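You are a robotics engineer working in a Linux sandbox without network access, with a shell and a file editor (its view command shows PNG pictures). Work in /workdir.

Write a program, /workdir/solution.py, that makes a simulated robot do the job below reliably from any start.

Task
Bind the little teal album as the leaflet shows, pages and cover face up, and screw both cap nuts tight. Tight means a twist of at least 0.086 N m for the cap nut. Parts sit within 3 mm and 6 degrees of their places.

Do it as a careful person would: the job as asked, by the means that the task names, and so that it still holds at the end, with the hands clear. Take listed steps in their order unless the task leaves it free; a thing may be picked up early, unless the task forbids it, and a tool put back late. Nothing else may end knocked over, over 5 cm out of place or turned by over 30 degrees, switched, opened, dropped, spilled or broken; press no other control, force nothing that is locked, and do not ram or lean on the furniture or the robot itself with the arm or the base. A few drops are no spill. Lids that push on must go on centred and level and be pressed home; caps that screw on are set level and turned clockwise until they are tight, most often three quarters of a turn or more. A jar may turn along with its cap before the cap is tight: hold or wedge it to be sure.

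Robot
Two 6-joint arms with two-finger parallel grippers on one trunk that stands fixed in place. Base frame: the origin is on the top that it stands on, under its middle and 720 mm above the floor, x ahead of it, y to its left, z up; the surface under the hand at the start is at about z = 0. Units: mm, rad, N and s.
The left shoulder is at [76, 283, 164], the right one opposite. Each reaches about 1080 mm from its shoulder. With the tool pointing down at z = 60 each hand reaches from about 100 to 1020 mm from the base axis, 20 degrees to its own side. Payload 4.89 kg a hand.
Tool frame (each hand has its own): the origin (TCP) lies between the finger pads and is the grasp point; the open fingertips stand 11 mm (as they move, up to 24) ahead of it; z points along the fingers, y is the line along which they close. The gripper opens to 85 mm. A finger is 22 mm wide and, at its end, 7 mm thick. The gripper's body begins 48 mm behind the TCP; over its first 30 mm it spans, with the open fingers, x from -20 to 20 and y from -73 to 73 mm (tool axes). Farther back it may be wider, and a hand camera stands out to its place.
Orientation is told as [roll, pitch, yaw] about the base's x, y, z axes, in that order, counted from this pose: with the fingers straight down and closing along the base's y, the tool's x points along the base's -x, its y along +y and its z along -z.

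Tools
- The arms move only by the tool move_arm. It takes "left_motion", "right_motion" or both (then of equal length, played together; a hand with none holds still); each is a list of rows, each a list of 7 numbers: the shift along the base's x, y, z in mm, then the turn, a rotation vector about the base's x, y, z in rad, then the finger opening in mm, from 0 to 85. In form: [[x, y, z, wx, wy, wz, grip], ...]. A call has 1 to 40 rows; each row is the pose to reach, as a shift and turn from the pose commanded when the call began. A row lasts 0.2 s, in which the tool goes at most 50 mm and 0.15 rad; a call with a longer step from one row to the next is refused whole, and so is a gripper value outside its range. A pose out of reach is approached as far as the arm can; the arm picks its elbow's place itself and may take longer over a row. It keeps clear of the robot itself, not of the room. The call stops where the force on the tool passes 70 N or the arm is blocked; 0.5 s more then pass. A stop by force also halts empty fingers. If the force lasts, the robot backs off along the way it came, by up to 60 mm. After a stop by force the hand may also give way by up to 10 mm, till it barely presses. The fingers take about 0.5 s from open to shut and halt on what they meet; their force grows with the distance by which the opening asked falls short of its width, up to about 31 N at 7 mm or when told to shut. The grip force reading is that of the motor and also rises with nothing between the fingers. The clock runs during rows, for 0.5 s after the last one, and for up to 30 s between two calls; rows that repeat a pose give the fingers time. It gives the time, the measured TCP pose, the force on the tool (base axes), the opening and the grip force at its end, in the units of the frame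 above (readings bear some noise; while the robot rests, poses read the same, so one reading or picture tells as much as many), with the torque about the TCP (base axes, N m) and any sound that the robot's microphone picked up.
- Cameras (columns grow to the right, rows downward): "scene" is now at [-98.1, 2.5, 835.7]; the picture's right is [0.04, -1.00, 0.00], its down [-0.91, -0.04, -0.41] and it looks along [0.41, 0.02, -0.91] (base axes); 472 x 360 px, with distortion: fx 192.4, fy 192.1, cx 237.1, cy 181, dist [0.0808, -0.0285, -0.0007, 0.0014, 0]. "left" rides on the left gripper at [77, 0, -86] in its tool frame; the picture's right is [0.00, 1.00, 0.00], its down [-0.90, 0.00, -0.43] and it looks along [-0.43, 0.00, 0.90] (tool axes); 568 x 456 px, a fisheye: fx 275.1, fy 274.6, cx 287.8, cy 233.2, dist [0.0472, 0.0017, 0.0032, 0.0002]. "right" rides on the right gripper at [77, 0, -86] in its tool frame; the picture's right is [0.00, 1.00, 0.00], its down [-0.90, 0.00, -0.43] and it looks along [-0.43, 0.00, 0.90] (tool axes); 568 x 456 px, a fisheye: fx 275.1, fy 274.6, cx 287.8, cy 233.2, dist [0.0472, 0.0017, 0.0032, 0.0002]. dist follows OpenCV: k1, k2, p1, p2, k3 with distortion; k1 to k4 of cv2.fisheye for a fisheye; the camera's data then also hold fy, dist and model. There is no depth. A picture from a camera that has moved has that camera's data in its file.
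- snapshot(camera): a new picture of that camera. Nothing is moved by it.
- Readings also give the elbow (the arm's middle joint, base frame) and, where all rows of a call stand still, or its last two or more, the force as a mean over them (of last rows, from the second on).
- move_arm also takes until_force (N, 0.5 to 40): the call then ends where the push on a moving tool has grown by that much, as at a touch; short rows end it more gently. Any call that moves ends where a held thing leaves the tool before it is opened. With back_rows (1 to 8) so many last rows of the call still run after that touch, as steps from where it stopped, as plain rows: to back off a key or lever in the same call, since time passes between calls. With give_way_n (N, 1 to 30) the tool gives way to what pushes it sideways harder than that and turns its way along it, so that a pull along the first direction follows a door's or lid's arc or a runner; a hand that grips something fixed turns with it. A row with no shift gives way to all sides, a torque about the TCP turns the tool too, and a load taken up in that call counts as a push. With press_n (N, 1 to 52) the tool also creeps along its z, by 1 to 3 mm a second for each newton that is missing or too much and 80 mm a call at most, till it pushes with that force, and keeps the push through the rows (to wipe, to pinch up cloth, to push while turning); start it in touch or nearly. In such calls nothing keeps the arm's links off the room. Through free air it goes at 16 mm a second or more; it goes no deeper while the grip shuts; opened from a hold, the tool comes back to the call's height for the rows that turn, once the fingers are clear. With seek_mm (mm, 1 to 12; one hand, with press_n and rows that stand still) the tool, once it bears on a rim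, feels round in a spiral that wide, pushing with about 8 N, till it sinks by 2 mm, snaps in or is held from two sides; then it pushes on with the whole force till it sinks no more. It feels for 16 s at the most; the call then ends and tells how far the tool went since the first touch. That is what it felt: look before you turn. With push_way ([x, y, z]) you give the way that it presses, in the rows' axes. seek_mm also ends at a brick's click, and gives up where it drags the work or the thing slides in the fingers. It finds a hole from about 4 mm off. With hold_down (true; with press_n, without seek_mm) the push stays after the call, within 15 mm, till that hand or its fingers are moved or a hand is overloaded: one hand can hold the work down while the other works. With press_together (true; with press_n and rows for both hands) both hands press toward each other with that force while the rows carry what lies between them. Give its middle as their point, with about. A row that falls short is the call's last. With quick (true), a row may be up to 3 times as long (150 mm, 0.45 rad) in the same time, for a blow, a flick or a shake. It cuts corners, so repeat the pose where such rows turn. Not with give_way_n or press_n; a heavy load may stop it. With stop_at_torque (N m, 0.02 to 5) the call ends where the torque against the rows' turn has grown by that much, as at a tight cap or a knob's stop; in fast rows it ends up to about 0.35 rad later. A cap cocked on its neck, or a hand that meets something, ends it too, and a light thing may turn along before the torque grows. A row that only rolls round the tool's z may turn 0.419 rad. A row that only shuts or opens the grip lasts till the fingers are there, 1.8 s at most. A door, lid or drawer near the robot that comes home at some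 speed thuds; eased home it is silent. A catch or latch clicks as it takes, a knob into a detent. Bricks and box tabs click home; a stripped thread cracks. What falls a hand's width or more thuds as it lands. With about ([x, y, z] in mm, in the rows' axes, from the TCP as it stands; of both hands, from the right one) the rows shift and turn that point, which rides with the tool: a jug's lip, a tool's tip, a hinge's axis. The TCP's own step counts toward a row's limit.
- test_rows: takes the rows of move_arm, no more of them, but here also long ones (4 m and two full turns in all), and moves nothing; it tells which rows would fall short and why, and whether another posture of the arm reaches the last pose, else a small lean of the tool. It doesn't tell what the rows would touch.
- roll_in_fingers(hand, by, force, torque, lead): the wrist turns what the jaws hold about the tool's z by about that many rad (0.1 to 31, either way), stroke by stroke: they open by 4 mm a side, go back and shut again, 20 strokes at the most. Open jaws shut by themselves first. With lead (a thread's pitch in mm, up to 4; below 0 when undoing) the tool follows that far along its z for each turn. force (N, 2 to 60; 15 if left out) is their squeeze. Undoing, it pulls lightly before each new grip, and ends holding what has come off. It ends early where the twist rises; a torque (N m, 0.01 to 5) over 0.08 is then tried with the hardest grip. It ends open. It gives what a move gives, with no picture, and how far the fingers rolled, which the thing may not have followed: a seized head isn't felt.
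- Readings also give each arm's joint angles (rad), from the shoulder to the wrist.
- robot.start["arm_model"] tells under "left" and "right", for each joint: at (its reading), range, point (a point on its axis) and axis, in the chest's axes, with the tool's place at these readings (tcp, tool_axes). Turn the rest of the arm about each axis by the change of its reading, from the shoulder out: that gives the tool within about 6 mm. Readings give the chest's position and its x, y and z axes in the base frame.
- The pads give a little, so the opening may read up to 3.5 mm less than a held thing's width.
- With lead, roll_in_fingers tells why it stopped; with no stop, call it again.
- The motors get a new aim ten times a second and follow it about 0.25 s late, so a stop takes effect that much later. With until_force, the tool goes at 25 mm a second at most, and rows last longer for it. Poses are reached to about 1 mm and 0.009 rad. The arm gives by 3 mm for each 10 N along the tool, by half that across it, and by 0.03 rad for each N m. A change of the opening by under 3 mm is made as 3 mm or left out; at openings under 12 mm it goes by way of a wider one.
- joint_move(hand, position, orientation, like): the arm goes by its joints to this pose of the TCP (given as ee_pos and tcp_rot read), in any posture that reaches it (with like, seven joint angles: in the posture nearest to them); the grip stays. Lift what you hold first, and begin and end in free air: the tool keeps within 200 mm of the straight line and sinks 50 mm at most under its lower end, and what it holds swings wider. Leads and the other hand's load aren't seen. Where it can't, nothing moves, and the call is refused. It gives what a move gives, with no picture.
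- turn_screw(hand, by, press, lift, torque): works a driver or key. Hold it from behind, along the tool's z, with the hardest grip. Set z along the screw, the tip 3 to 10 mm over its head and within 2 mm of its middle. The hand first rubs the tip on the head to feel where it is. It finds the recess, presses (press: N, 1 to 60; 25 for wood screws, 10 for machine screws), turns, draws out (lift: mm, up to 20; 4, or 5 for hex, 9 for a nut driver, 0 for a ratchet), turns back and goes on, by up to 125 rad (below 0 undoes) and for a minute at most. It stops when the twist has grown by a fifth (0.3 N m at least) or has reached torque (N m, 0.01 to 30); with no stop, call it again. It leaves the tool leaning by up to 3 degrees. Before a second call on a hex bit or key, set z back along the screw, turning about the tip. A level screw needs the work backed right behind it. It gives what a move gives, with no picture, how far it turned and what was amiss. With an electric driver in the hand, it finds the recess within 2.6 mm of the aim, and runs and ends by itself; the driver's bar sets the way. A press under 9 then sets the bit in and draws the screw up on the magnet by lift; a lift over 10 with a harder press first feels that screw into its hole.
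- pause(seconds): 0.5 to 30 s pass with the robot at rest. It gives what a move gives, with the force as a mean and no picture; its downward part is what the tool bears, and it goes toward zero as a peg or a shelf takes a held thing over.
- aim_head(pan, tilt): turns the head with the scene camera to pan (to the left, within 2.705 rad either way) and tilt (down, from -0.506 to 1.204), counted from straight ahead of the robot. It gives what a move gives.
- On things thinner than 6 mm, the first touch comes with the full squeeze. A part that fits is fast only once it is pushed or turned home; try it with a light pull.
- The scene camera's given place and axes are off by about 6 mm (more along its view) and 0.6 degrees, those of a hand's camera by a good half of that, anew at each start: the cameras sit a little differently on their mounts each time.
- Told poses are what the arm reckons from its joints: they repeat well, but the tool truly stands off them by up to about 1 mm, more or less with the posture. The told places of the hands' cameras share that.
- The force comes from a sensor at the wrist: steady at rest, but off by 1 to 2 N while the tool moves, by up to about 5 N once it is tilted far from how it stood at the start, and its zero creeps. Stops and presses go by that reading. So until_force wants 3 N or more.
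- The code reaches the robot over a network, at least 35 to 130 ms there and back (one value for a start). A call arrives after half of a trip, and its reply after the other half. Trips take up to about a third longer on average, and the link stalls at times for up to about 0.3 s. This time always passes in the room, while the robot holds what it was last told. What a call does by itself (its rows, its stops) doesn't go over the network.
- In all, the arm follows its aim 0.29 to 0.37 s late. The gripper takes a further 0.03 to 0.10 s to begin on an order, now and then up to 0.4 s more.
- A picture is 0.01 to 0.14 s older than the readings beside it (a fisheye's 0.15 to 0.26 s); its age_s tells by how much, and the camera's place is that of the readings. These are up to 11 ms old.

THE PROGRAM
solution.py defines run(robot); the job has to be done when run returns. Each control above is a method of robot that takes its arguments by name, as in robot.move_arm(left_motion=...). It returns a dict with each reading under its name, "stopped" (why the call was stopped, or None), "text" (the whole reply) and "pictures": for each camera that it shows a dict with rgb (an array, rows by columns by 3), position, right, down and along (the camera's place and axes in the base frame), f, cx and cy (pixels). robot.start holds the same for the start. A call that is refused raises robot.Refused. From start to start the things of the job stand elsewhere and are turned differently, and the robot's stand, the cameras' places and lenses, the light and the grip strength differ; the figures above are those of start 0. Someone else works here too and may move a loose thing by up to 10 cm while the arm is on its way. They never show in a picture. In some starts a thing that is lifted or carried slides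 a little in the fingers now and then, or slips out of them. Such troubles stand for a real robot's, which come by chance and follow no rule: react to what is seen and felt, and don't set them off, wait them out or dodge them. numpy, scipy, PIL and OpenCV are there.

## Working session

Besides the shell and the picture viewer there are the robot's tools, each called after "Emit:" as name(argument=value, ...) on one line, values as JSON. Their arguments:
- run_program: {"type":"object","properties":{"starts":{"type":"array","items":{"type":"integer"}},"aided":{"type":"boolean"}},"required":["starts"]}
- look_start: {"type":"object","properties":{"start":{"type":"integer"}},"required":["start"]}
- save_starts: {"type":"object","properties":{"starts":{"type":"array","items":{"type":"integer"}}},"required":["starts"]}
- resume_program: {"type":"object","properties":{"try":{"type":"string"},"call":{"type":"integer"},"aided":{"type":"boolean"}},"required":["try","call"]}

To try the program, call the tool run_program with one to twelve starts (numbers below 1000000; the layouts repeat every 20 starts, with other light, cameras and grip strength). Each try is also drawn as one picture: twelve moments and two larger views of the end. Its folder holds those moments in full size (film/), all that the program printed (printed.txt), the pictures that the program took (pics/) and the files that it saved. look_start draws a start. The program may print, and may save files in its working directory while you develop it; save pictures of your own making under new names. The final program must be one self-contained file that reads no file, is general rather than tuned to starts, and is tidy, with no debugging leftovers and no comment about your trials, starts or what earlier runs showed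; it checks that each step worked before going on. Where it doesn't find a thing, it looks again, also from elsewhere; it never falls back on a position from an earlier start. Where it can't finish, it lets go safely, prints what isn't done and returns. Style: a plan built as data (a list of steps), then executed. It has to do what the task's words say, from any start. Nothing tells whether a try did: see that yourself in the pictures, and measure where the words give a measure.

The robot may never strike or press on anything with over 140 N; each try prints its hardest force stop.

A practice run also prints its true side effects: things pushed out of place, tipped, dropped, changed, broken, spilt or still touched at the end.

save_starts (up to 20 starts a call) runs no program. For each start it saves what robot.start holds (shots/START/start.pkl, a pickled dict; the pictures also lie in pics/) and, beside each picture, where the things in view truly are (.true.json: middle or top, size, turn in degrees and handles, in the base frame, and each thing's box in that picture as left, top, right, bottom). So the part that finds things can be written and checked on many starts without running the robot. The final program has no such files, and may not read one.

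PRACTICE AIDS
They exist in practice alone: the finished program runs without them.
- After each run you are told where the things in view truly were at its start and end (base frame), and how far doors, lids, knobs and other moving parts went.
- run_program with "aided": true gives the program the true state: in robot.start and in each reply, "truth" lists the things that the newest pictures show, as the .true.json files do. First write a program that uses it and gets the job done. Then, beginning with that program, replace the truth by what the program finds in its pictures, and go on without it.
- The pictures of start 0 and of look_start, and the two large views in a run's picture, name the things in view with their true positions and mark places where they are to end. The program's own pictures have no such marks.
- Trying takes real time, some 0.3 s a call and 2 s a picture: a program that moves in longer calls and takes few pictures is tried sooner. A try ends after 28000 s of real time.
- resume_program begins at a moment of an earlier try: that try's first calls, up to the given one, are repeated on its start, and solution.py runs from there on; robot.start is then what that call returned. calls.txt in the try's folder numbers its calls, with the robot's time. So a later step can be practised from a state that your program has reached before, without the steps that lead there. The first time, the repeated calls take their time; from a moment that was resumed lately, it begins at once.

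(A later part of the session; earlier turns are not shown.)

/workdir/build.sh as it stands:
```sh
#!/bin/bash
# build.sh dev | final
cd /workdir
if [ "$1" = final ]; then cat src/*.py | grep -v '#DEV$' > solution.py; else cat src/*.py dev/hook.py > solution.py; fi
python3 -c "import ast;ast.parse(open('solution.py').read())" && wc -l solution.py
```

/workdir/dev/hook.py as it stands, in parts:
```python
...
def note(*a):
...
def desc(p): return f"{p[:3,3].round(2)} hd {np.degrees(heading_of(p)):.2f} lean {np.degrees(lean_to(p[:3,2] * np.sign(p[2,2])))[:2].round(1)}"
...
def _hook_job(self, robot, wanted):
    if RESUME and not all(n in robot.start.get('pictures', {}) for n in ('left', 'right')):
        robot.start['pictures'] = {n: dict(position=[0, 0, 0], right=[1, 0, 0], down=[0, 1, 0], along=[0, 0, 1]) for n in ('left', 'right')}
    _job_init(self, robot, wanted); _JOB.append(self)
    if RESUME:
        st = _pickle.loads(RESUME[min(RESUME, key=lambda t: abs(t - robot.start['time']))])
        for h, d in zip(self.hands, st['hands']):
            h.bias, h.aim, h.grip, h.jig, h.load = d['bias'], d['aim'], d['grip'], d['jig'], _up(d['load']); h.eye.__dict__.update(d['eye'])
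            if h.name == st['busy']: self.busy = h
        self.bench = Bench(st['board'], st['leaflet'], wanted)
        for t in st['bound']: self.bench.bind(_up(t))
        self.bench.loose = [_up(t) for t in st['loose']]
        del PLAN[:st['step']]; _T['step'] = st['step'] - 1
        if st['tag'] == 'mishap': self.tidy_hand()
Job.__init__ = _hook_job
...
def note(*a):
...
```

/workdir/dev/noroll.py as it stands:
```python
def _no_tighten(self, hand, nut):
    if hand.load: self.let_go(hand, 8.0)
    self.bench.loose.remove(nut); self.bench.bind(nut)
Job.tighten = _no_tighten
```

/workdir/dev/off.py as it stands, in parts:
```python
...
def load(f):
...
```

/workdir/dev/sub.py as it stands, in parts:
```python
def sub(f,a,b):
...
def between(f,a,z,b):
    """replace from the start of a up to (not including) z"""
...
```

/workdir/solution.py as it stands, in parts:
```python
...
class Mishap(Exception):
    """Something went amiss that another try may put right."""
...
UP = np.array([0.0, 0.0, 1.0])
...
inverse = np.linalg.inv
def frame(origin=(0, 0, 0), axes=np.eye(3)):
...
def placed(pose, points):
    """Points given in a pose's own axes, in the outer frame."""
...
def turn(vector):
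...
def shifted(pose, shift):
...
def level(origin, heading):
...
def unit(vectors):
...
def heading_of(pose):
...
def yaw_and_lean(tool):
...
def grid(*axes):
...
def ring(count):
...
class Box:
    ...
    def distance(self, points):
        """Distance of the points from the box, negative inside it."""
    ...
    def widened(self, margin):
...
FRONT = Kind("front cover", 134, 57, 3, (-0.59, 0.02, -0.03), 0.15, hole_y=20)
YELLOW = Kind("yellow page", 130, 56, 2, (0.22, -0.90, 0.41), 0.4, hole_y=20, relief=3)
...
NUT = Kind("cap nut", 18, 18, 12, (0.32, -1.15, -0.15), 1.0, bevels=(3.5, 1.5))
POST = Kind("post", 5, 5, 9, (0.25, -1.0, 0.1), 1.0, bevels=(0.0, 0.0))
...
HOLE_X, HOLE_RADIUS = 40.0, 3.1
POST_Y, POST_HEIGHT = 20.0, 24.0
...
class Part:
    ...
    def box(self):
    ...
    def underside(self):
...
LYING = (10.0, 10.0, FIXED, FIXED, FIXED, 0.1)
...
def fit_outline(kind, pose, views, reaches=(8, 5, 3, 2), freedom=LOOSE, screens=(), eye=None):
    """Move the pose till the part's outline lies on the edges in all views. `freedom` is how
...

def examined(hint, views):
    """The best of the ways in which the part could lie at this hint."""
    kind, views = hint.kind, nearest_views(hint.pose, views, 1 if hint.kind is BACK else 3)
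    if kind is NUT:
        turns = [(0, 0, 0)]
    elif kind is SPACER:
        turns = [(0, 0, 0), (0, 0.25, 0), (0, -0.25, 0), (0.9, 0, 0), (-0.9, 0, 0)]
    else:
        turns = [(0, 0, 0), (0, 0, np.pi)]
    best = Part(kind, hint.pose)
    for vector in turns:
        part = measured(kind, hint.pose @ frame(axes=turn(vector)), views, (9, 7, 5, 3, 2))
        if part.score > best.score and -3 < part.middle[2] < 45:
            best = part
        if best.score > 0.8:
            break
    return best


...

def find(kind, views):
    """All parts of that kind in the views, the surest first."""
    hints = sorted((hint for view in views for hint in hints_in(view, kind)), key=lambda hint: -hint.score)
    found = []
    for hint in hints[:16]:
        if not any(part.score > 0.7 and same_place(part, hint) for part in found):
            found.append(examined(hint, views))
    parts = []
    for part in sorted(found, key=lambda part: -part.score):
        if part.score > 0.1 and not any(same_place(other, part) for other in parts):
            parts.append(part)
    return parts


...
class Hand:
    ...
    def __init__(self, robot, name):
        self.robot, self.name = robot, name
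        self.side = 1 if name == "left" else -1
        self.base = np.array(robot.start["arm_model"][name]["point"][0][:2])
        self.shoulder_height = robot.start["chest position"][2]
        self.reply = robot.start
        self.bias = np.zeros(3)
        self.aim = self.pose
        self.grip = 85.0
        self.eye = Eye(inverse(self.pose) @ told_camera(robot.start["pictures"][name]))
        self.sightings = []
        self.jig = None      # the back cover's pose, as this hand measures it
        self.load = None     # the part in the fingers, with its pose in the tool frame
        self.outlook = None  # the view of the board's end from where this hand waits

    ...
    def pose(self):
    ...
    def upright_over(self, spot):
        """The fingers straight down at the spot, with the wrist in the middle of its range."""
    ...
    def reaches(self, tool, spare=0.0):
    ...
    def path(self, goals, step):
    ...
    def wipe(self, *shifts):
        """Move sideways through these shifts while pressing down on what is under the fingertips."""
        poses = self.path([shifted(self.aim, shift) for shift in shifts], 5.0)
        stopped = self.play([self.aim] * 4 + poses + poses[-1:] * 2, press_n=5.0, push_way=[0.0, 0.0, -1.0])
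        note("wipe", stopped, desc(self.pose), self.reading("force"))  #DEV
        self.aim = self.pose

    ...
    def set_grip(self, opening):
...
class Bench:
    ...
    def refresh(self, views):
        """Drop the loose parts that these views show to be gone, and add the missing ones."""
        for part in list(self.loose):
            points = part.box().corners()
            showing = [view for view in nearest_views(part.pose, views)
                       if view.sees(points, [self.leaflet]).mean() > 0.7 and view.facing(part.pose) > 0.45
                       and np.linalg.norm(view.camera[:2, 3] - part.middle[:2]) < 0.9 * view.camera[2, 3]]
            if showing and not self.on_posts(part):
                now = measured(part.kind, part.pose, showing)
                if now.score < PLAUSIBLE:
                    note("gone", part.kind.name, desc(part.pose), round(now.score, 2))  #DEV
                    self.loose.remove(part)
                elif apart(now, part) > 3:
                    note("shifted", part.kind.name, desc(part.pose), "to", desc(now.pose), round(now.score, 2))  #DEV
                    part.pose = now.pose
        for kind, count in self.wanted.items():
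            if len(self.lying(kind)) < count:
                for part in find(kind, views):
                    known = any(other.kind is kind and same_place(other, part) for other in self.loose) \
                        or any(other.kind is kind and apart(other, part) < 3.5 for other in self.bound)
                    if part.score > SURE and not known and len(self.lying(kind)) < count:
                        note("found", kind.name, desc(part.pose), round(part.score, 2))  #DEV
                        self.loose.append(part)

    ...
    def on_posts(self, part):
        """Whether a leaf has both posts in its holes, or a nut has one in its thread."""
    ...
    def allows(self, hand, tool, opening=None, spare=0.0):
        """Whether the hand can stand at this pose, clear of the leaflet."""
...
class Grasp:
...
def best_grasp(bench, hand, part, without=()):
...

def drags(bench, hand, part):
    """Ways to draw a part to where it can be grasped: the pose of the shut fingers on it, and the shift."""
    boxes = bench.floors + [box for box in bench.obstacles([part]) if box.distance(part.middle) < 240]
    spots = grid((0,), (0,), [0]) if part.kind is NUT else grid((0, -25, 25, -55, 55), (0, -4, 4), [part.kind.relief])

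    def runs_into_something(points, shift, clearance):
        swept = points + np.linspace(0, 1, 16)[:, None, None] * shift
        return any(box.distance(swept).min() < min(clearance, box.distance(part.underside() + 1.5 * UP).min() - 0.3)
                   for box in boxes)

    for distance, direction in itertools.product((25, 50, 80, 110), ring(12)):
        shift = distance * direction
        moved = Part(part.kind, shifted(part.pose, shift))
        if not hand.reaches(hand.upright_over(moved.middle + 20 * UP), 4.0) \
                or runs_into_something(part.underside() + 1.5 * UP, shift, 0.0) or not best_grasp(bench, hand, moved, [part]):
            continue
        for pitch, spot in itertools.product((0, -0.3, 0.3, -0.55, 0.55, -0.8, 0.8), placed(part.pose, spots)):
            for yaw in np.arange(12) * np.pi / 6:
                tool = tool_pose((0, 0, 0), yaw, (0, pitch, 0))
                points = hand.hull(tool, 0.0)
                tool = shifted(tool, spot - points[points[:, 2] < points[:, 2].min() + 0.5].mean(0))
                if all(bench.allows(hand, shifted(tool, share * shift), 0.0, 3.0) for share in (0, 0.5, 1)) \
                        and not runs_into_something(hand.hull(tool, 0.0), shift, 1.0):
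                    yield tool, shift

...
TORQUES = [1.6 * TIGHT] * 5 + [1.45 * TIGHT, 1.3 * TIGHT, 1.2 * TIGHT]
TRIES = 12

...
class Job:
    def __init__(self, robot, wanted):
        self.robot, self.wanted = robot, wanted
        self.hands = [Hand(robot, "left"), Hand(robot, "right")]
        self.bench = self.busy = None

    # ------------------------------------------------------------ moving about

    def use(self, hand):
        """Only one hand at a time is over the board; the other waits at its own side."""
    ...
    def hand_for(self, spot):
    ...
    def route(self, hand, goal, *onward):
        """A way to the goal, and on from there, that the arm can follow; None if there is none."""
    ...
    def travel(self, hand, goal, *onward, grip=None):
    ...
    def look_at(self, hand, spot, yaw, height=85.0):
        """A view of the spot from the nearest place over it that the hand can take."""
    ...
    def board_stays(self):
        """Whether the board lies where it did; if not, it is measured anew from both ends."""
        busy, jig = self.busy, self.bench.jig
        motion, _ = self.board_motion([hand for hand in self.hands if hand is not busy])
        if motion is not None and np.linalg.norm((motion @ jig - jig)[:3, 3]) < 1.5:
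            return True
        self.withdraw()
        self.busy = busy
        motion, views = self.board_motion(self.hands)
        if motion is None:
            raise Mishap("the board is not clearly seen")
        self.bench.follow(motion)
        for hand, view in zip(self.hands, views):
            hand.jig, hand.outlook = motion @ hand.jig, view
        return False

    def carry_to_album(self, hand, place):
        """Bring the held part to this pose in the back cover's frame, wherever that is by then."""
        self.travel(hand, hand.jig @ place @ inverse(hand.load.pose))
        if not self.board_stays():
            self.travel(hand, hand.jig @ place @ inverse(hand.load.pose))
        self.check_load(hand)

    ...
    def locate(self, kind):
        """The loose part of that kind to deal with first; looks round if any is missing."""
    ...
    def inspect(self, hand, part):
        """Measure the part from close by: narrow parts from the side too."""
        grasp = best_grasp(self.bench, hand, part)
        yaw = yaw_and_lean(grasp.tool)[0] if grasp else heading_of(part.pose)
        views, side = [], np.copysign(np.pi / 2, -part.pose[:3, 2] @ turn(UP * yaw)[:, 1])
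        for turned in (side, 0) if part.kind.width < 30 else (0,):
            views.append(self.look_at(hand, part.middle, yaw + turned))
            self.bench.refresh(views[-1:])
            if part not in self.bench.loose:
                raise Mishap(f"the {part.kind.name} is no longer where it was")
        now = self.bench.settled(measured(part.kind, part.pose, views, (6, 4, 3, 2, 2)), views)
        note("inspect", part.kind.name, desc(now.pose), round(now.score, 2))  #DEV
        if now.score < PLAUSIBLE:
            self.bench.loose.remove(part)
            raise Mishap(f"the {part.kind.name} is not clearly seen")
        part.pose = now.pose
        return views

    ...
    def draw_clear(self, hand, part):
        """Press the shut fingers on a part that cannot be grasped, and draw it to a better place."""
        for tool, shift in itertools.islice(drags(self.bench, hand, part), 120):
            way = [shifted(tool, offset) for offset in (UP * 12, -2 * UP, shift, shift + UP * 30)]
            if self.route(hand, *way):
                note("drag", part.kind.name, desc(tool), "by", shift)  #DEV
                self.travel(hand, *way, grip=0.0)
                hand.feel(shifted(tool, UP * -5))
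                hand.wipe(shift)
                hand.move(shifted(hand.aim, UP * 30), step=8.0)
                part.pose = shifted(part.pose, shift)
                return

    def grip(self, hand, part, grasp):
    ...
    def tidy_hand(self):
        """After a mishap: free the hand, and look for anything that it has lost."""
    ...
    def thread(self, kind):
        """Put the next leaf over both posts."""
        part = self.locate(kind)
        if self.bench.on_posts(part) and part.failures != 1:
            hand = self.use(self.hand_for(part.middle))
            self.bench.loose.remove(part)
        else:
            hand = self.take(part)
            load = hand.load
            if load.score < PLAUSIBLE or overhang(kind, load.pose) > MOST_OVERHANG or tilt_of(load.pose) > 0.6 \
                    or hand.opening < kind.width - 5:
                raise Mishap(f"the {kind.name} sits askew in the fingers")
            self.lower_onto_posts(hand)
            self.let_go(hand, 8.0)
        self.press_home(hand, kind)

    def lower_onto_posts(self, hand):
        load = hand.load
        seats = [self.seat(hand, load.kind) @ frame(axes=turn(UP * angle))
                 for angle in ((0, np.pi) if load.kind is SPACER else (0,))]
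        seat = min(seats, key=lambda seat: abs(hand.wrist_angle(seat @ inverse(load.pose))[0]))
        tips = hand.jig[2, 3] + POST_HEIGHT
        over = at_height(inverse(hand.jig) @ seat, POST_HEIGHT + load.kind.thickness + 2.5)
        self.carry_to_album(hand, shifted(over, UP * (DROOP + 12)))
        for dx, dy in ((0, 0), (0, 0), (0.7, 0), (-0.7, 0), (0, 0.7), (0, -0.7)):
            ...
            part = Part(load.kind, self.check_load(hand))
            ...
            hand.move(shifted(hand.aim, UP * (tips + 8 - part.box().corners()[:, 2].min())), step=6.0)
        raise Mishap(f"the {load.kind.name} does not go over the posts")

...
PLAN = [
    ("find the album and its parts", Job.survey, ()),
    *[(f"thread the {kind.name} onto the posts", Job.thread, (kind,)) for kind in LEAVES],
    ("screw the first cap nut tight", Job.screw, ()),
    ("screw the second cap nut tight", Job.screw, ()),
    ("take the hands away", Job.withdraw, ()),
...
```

```bash
cd /workdir; cat src/10_geometry.py | sed -n 1,228p; cat dev/sub.py; python3 -c "import mujoco" ; nproc
```

```text
"""Bind the teal album: stack its leaves on the two posts and screw the cap nuts tight.

Everything is located with the hand cameras, by fitting the parts' known outlines to the
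pictures. Lengths are in mm and angles in rad; a pose is a 4 x 4 matrix in the base frame.
"""
import itertools
import re
from collections import Counter
from dataclasses import dataclass
from functools import cache, cached_property

import cv2
import numpy as np
from scipy.spatial.transform import Rotation


class Mishap(Exception):
    """Something went amiss that another try may put right."""


# ---------------------------------------------------------------- geometry

UP = np.array([0.0, 0.0, 1.0])
FINGERS_DOWN = np.diag([-1.0, 1.0, -1.0])
inverse = np.linalg.inv


def frame(origin=(0, 0, 0), axes=np.eye(3)):
    pose = np.eye(4)
    pose[:3, :3], pose[:3, 3] = axes, origin
    return pose


def placed(pose, points):
    """Points given in a pose's own axes, in the outer frame."""
    return np.asarray(points, float) @ pose[:3, :3].T + pose[:3, 3]


def turn(vector):
    return Rotation.from_rotvec(vector).as_matrix()


def turn_between(first, second):
    return Rotation.from_matrix(second[:3, :3] @ first[:3, :3].T).as_rotvec()


def shifted(pose, shift):
    return frame(pose[:3, 3] + shift, pose[:3, :3])


def at_height(pose, z):
    return frame((pose[0, 3], pose[1, 3], z), pose[:3, :3])


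def level(origin, heading):
    return frame(origin, turn(UP * heading))


def unit(vectors):
    return vectors / (np.linalg.norm(vectors, axis=-1, keepdims=True) + 1e-12)


def wrapped(angle):
    return (angle + np.pi) % (2 * np.pi) - np.pi


def lean_to(direction):
    """The smallest turn that takes the vertical to this direction."""
    return unit(np.cross(UP, direction)) * np.arccos(np.clip(direction[2], -1, 1))


def tilt_of(pose):
    return float(np.arccos(min(1.0, abs(pose[2, 2]))))


def heading_of(pose):
    return float(np.arctan2(pose[1, 0], pose[0, 0]))


def tool_pose(origin, yaw, lean=(0, 0, 0)):
    """Fingers down, then leaned, then turned about the vertical."""
    return frame(origin, turn(UP * yaw) @ turn(lean) @ FINGERS_DOWN)


def yaw_and_lean(tool):
    lean = lean_to(-tool[:3, 2])
    yaw = heading_of(turn(-lean) @ tool[:3, :3] @ FINGERS_DOWN)
    return yaw, turn(-UP * yaw) @ lean


def advanced(tool, distance):
    return tool @ frame((0, 0, distance))


def grid(*axes):
    return np.array(list(itertools.product(*axes)), float)


def ring(count):
    angles = np.arange(count) * 2 * np.pi / count
    return np.stack([np.cos(angles), np.sin(angles), 0 * angles], 1)


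@dataclass
class Box:
    pose: np.ndarray
    half: np.ndarray

    @staticmethod
    def spanning(pose, x, y, z):
        limits = np.array([x, y, z], float)
        return Box(pose @ frame(limits.mean(1)), np.ptp(limits, axis=1) / 2)

    def distance(self, points):
        """Distance of the points from the box, negative inside it."""
        beyond = np.abs(placed(inverse(self.pose), points)) - self.half
        return np.linalg.norm(np.maximum(beyond, 0), axis=-1) + np.minimum(beyond.max(-1), 0)

    def widened(self, margin):
        return Box(self.pose, self.half + (margin, margin, 0))

    def corners(self):
        return placed(self.pose, grid((-1, 1), (-1, 1), (-1, 1)) * self.half)

    def entry(self, starts, rays):
        """After how many ray lengths each ray enters the box; infinite where it misses."""
        starts, rays = placed(inverse(self.pose), starts), rays @ self.pose[:3, :3] + 1e-9
        first, second = (-self.half - starts) / rays, (self.half - starts) / rays
        enter, leave = np.minimum(first, second).max(-1), np.maximum(first, second).min(-1)
        return np.where((enter < leave) & (enter > 0), enter, np.inf)


# ---------------------------------------------------------------- the kit

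@dataclass(frozen=True)
class Kind:
    """A part's shape. Its frame lies in the middle of its top face: x along it, y toward
    the spine, z up. Its tint is its colour as seen beside the grey of the board; `pallor`
    tells how far its edges show by brightness rather than by colour. A round part has
    `bevels`: how far below its top and above its foot its wall ends."""
    name: str
    length: float
    width: float
    thickness: float
    tint: tuple
    pallor: float
    hole_y: float = None
    relief: float = 0.0
    bevels: tuple = None


BACK = Kind("back cover", 134, 57, 3, (-0.59, 0.02, -0.03), 0.1)
FRONT = Kind("front cover", 134, 57, 3, (-0.59, 0.02, -0.03), 0.15, hole_y=20)
YELLOW = Kind("yellow page", 130, 56, 2, (0.22, -0.90, 0.41), 0.4, hole_y=20, relief=3)
PINK = Kind("pink page", 130, 56, 2, (0.33, 0.05, 0.50), 0.6, hole_y=20, relief=3)
CREAM = Kind("cream page", 130, 56, 2, (0.11, -0.16, 0.72), 1.0, hole_y=20)
SPACER = Kind("spacer strip", 130, 14, 3, (0.25, -0.32, 0.27), 0.7, hole_y=0)
NUT = Kind("cap nut", 18, 18, 12, (0.32, -1.15, -0.15), 1.0, bevels=(3.5, 1.5))
POST = Kind("post", 5, 5, 9, (0.25, -1.0, 0.1), 1.0, bevels=(0.0, 0.0))
BOARD = Kind("board", 880, 240, 6, (0.0, 0.0, 0.0), 0.3)

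HOLE_X, HOLE_RADIUS = 40.0, 3.1
POST_Y, POST_HEIGHT = 20.0, 24.0
NUT_DOME, THREAD_PITCH = NUT.bevels[0], 0.8
LEAFLET_LENGTH, LEAFLET_DEPTH, LEAFLET_HEIGHT, LEAFLET_LEAN = 420.0, 193.0, 300.0, 0.44

# The board's make: where the back cover sits in its frame, and its rests (x, y, length).
JIG_Y = -40.0
RESTS = [(side * x, 55, 50) for side in (-1, 1) for x in (120, 220)] + [
    (-290, 45, 50), (-390, 45, 50), (280, -50, 50), (380, -50, 50),
    (290, 50, 12), (390, 50, 12), (-120, -50, 12), (-220, -50, 12)]
REST_WIDTH, REST_HEIGHT = 8.0, 10.0


@dataclass(eq=False)
class Part:
    kind: Kind
    pose: np.ndarray
    score: float = 0.0
    failures: int = 0

    @property
    def middle(self):
        return self.pose[:3, 3]

    def box(self):
        kind = self.kind
        return Box.spanning(self.pose, (-kind.length / 2, kind.length / 2),
                            (-kind.width / 2, kind.width / 2), (-kind.thickness, kind.relief))

    def underside(self):
        kind = self.kind
        if kind is NUT:
            return placed(self.pose, ring(12) * kind.width / 2 - UP * kind.thickness)
        return placed(self.pose, grid(np.linspace(-0.5, 0.5, 27) * kind.length,
                                      np.linspace(-0.5, 0.5, 9) * kind.width, [-kind.thickness]))

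    def holes(self):
        return placed(self.pose, grid((-HOLE_X, HOLE_X), [self.kind.hole_y], [0]))


# ---------------------------------------------------------------- the gripper

FINGER_WIDTH, FINGER_THICKNESS = 22.0, 7.0


def tip_reach(opening):
    """How far the fingertips stand ahead of the TCP: they swing on an arc."""
    return np.sqrt(53.5 ** 2 - ((opening - 14) / 2) ** 2) - 29.4


@cache
def finger_points(opening):
    """Points on the fingers' tips and outer sides, in the tool frame."""
    gap, tip = opening / 2, tip_reach(opening)
    across = np.linspace(-0.5, 0.5, 5) * FINGER_WIDTH
    profile = ((0, 0), (FINGER_THICKNESS / 2, 0), (FINGER_THICKNESS, 0), (11, 14), (15, 24), (21, 34))
    return np.array([(x, side * (gap + out), tip - back)
                     for side in (-1, 1) for out, back in profile for x in across])


BODY_POINTS = np.vstack([
    grid((-20, 20), (-73, -40, 40, 73), (-45, -75)),
    grid((60, 100), (-22, 22), (-72, -115)),
    grid((-42, 0, 42), (-42, 0, 42), (-100, -160, -220, -280)),
])


def sub(f,a,b):
    f='/workdir/src/'+{'g':'10_geometry','v':'20_vision','f':'30_finding','h':'40_hand','b':'50_bench','j':'60_job'}.get(f,f)+'.py'
    s=open(f).read(); assert s.count(a)==1,(f,a,s.count(a)); open(f,'w').write(s.replace(a,b))
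def between(f,a,z,b):
    """replace from the start of a up to (not including) z"""
    f='/workdir/src/'+{'g':'10_geometry','v':'20_vision','f':'30_finding','h':'40_hand','b':'50_bench','j':'60_job'}.get(f,f)+'.py'
    s=open(f).read(); assert s.count(a)==1,(f,a,s.count(a)); i=s.index(a); k=s.index(z,i+len(a)) if z else len(s)
    open(f,'w').write(s[:i]+b+s[k:])
2
```

```bash
cd /workdir; rm -rf /tmp/src_038; cp -r src /tmp/src_038; cat > /tmp/e1.py <<'EOF'
import sys; sys.path.insert(0,'/workdir/dev')
from sub import *
# ghosts of bound nuts
sub('f','def examined(hint, views):','def examined(hint, views, screens):')
sub('f','views, (9, 7, 5, 3, 2))\n        if part.score > best.score and','views, (9, 7, 5, 3, 2), screens=screens)\n        if part.score > best.score and')
sub('f','def find(kind, views):\n    """All parts of that kind in the views, the surest first."""','def find(kind, views, screens=()):\n    """All parts of that kind in the views, but for those behind the screens; the surest first."""')
sub('f','found.append(examined(hint, views))','found.append(examined(hint, views, screens))')
sub('b','''                for part in find(kind, views):
''','''                for part in find(kind, views, [other.box().widened(2.0) for other in self.bound if other.kind is NUT]):
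''')
# board watch and posts
sub('j','[:3, 3]) < 1.5:\n            return True','[:3, 3]) < 3.5:\n            return True')
sub('j','hand.jig, hand.outlook = motion @ hand.jig, view\n','hand.jig, hand.outlook, hand.unsure = motion @ hand.jig, view, True\n')
sub('h','''        self.load = None     # the part''','''        self.unsure = False  # whether that has to be measured anew
        self.load = None     # the part''')
sub('j','''    def carry_to_album(self''','''    def find_posts(self, hand):
        """Correct the back cover's pose by both posts, as seen from either end of the album."""
        tips = placed(hand.jig, grid((-HOLE_X, HOLE_X), [POST_Y], [POST_HEIGHT]))
        views = [self.look_at(hand, tips.mean(0), heading_of(hand.jig) + turned, 45) for turned in (0, np.pi)]
        fits = [fit_outline(POST, frame(tip), views, (9, 6, 4, 3, 2, 2), LYING) for tip in tips]
        first, second = (fit.pose[:3, 3] for fit in fits)
        note("posts", hand.name, first - tips[0], second - tips[1], [round(fit.support, 2) for fit in fits])  #DEV
        if min(fit.support for fit in fits) > 0.6 and abs(np.linalg.norm(second - first) - 2 * HOLE_X) < 1.0:
            spine = level((first + second) / 2, np.arctan2(*(second - first)[1::-1]))
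            hand.jig, hand.unsure = spine @ frame((0, -POST_Y, -POST_HEIGHT)), False

    def carry_to_album(self''')
sub('j','''        part = self.locate(kind)
        if self.bench.on_posts(part) and part.failures != 1:
            hand = self.use(self.hand_for(part.middle))
            self.bench.loose.remove(part)
''','''        part = self.locate(kind)
        hand = self.use(self.hand_for(part.middle))
        if hand.unsure:
            self.find_posts(hand)
        if self.bench.on_posts(part) and part.failures != 1:
            self.bench.loose.remove(part)
''')
sub('j','''        raise Mishap(f"the {load.kind.name} does not go over the posts")''','''        hand.unsure = True
        raise Mishap(f"the {load.kind.name} does not go over the posts")''')
# drags
between('b','def drags(bench, hand, part):','    boxes = bench.floors','''def drags(bench, hand, part, tried):
    """Ways to draw a part to where it can be grasped: the pose of the shut fingers on it, and the shift.
    Short ones come first, and those unlike the shifts already tried."""
''')
between('b','    for distance, direction in itertools.product((25, 50, 80, 110), ring(12)):','        for pitch, spot in','''    def comes_to_rest(shift):
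        """The part after the shift: flat on the board, unless it still lies on something."""
        flat = Part(part.kind, level((*(part.middle + shift)[:2], bench.board[2, 3] + part.kind.thickness), heading_of(part.pose)))
        free = all(box.distance(flat.underside() + UP).min() > 0 for box in boxes)
        return flat if free else Part(part.kind, shifted(part.pose, shift))

    # Down a slope the fingertips would only slide off.
    shifts = [distance * way for distance in (25, 50, 80, 110) for way in ring(12) if way @ part.pose[:3, 2] < 0.2]
    for shift in sorted(shifts, key=lambda shift: np.linalg.norm(shift) + 70 * sum(unit(old) @ unit(shift) > 0.7 for old in tried)):
        moved = comes_to_rest(shift)
        if not hand.reaches(hand.upright_over(moved.middle + 20 * UP), 4.0) \\
                or runs_into_something(part.underside() + 1.5 * UP, shift, 0.0) or not best_grasp(bench, hand, moved, [part]):
            continue
''')
sub('j','drags(self.bench, hand, part), 120)','drags(self.bench, hand, part, self.dragged), 120)')
sub('j','''                part.pose = shifted(part.pose, shift)
                return
''','''                self.dragged.append(shift)
                self.bench.loose.remove(part)
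                self.bench.refresh([self.look_at(hand, part.middle + shift / 2, yaw_and_lean(tool)[0], 120)])
                return
''')
sub('j','''        self.bench = self.busy = None
''','''        self.bench = self.busy = None
        self.dragged = []    # the shifts by which parts were drawn since the last good grip
''')
sub('j','''        self.bench.loose.remove(part)
        hand.load.failures''','''        self.bench.loose.remove(part)
        self.dragged.clear()
        hand.load.failures''')
sub('h','for shift in shifts], 5.0)','for shift in shifts], 3.5)')
sub('j','TRIES = 12','TRIES = 16')
EOF
python3 /tmp/e1.py
python3 - <<'EOF'
s=open('/workdir/dev/hook.py').read()
s=s.replace("        if st['tag'] == 'mishap': self.tidy_hand()","        Job.board_stays = lambda self: True\n        if st['tag'] == 'mishap': self.tidy_hand()")
open('/workdir/dev/hook.py','w').write(s)
EOF
cat > dev/drop.py <<'EOF'

_carry = Job.carry_to_album
_DROPS = {}
def _drop_carry(self, hand, place):
    rng = _T.setdefault('rng', np.random.default_rng(int(abs(self.robot.start['left_ee_pos'][0]) * 10 + self.robot.start['pictures']['left']['f'] * 1000)))
    step = _T['step']; _DROPS[step] = _DROPS.get(step, 0) + 1
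    if _DROPS[step] > 1:
        return _carry(self, hand, place)
    goal = hand.jig @ place @ inverse(hand.load.pose)
    way = self.route(hand, goal)
    poses = hand.path(way, 8.0)
    near = [i for i, p in enumerate(poses) if np.linalg.norm((p - goal)[:2, 3]) < 120]
    i = rng.choice(near) if rng.random() < 0.6 else rng.integers(len(poses))
    spot = poses[i]
    if rng.random() < 0.6:
        for _ in range(20):
            other = frame(spot[:3, 3] + (*rng.uniform(-45, 45, 2), 0), turn(UP * rng.uniform(-0.5, 0.5)) @ spot[:3, :3])
            if self.bench.allows(hand, other, spare=4) and self.route(hand, other):
                spot = other; break
    self.travel(hand, spot)
    note('DROP', hand.load.kind.name, desc(inverse(hand.jig) @ spot @ hand.load.pose))
    hand.set_grip(hand.load.kind.width + 10)
    raise Mishap('dropped on purpose')
Job.carry_to_album = _drop_carry
_thread = Job.thread
def _posts_first(self, kind):
    if kind in (YELLOW, FRONT) and _DROPS.get(_T['step'], 0) == 0:
        hand = self.use(self.hand_for(self.locate(kind).middle)); jig = hand.jig; self.find_posts(hand); hand.jig = jig
    return _thread(self, kind)
for _i, (_n, _f, _a) in enumerate(PLAN):
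    if _f is _thread: PLAN[_i] = (_n, _posts_first, _a)
EOF
./build.sh dev; cat dev/noroll.py dev/drop.py >> solution.py; python3 -m pyflakes solution.py 2>&1 | head; cat dev/t8.py | head -40
```

```text
1784 solution.py
python3.13: No module named pyflakes
from off import *
mod.note=lambda *a:None; mod.desc=desc
class R: pass
def mkhand(n,eye):
    h=Hand.__new__(Hand); h.name=n; h.side=1 if n=='left' else -1; h.base=np.array([60,420*h.side]); h.grip=85.; h.shoulder_height=163.9; h.load=None; h.eye=eye
    return h
def bench_of(s):
    V,ex=load_run(glob.glob(f'/workdir/runs/01[23]_start{s}')[0])
    for n,b in (('left',0),('right',7)):
        ex[n]=fit_outline(BACK,ex[n],V[b:b+7],(4,3,2,2),LYING,eye=V[b].eye).pose
    H=[mkhand('left',V[0].eye),mkhand('right',V[7].eye)]
    V=[V[i] for i in (0,1,2,7,8,9)]
    f=fit_outline(BOARD,ex['left']@frame((0,40,-3)),V,(8,5,3,2),LYING)
    B=Bench(f.pose,find_leaflet(f.pose,V),[YELLOW,SPACER,PINK,SPACER,CREAM,FRONT,NUT,NUT]); B.refresh(V)
    return B,H
if __name__=='__main__':
  for s in map(int,sys.argv[1:]):
    B,H=bench_of(s); o=[]; t0=time.time()
    for kind in [YELLOW,SPACER,PINK,SPACER,CREAM,FRONT,NUT,NUT]:
        res=[]
        for p in B.lying(kind):
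            h=H[0] if p.middle[1]>0 else H[1]
            g=[x for x in [best_grasp(B,h,p)] if x]; res.append((g[0].cost if g else 99,p,g))
        if not res: o.append('MISSING '+kind.name); continue
        c,p,g=min(res,key=lambda r:r[0]+10*len(B.lying_on(r[1])))
        t=f"{kind.name[:2]}"
        if g:
            G=g[0]; held=inverse(G.tool)@p.pose; loc=placed(inverse(p.pose),advanced(G.tool,tip_reach(kind.width))[:3,3])
            t+=f" {c:.1f}"
            if c>0.6: t+=f"(dx{loc[0]:.0f} mis{np.degrees(lean_to(-held[:3,2]))[:2].round(0)} oh{overhang(kind,held):.0f} op{G.opening-kind.width:.0f} r{np.degrees(np.arctan2(p.pose[2,1],p.pose[2,2])):.0f})"
            if G.grounded: t+='G'
        else: t+=' NONE'
        if B.lying_on(p): t+=' under '+B.lying_on(p)[0].kind.name
        if kind is NUT and not B.stands_level(p): t+=' TILT'
        o.append(t); B.loose.remove(p)
    print(s,' | '.join(o),f'{time.time()-t0:.0f}s',flush=True)
```

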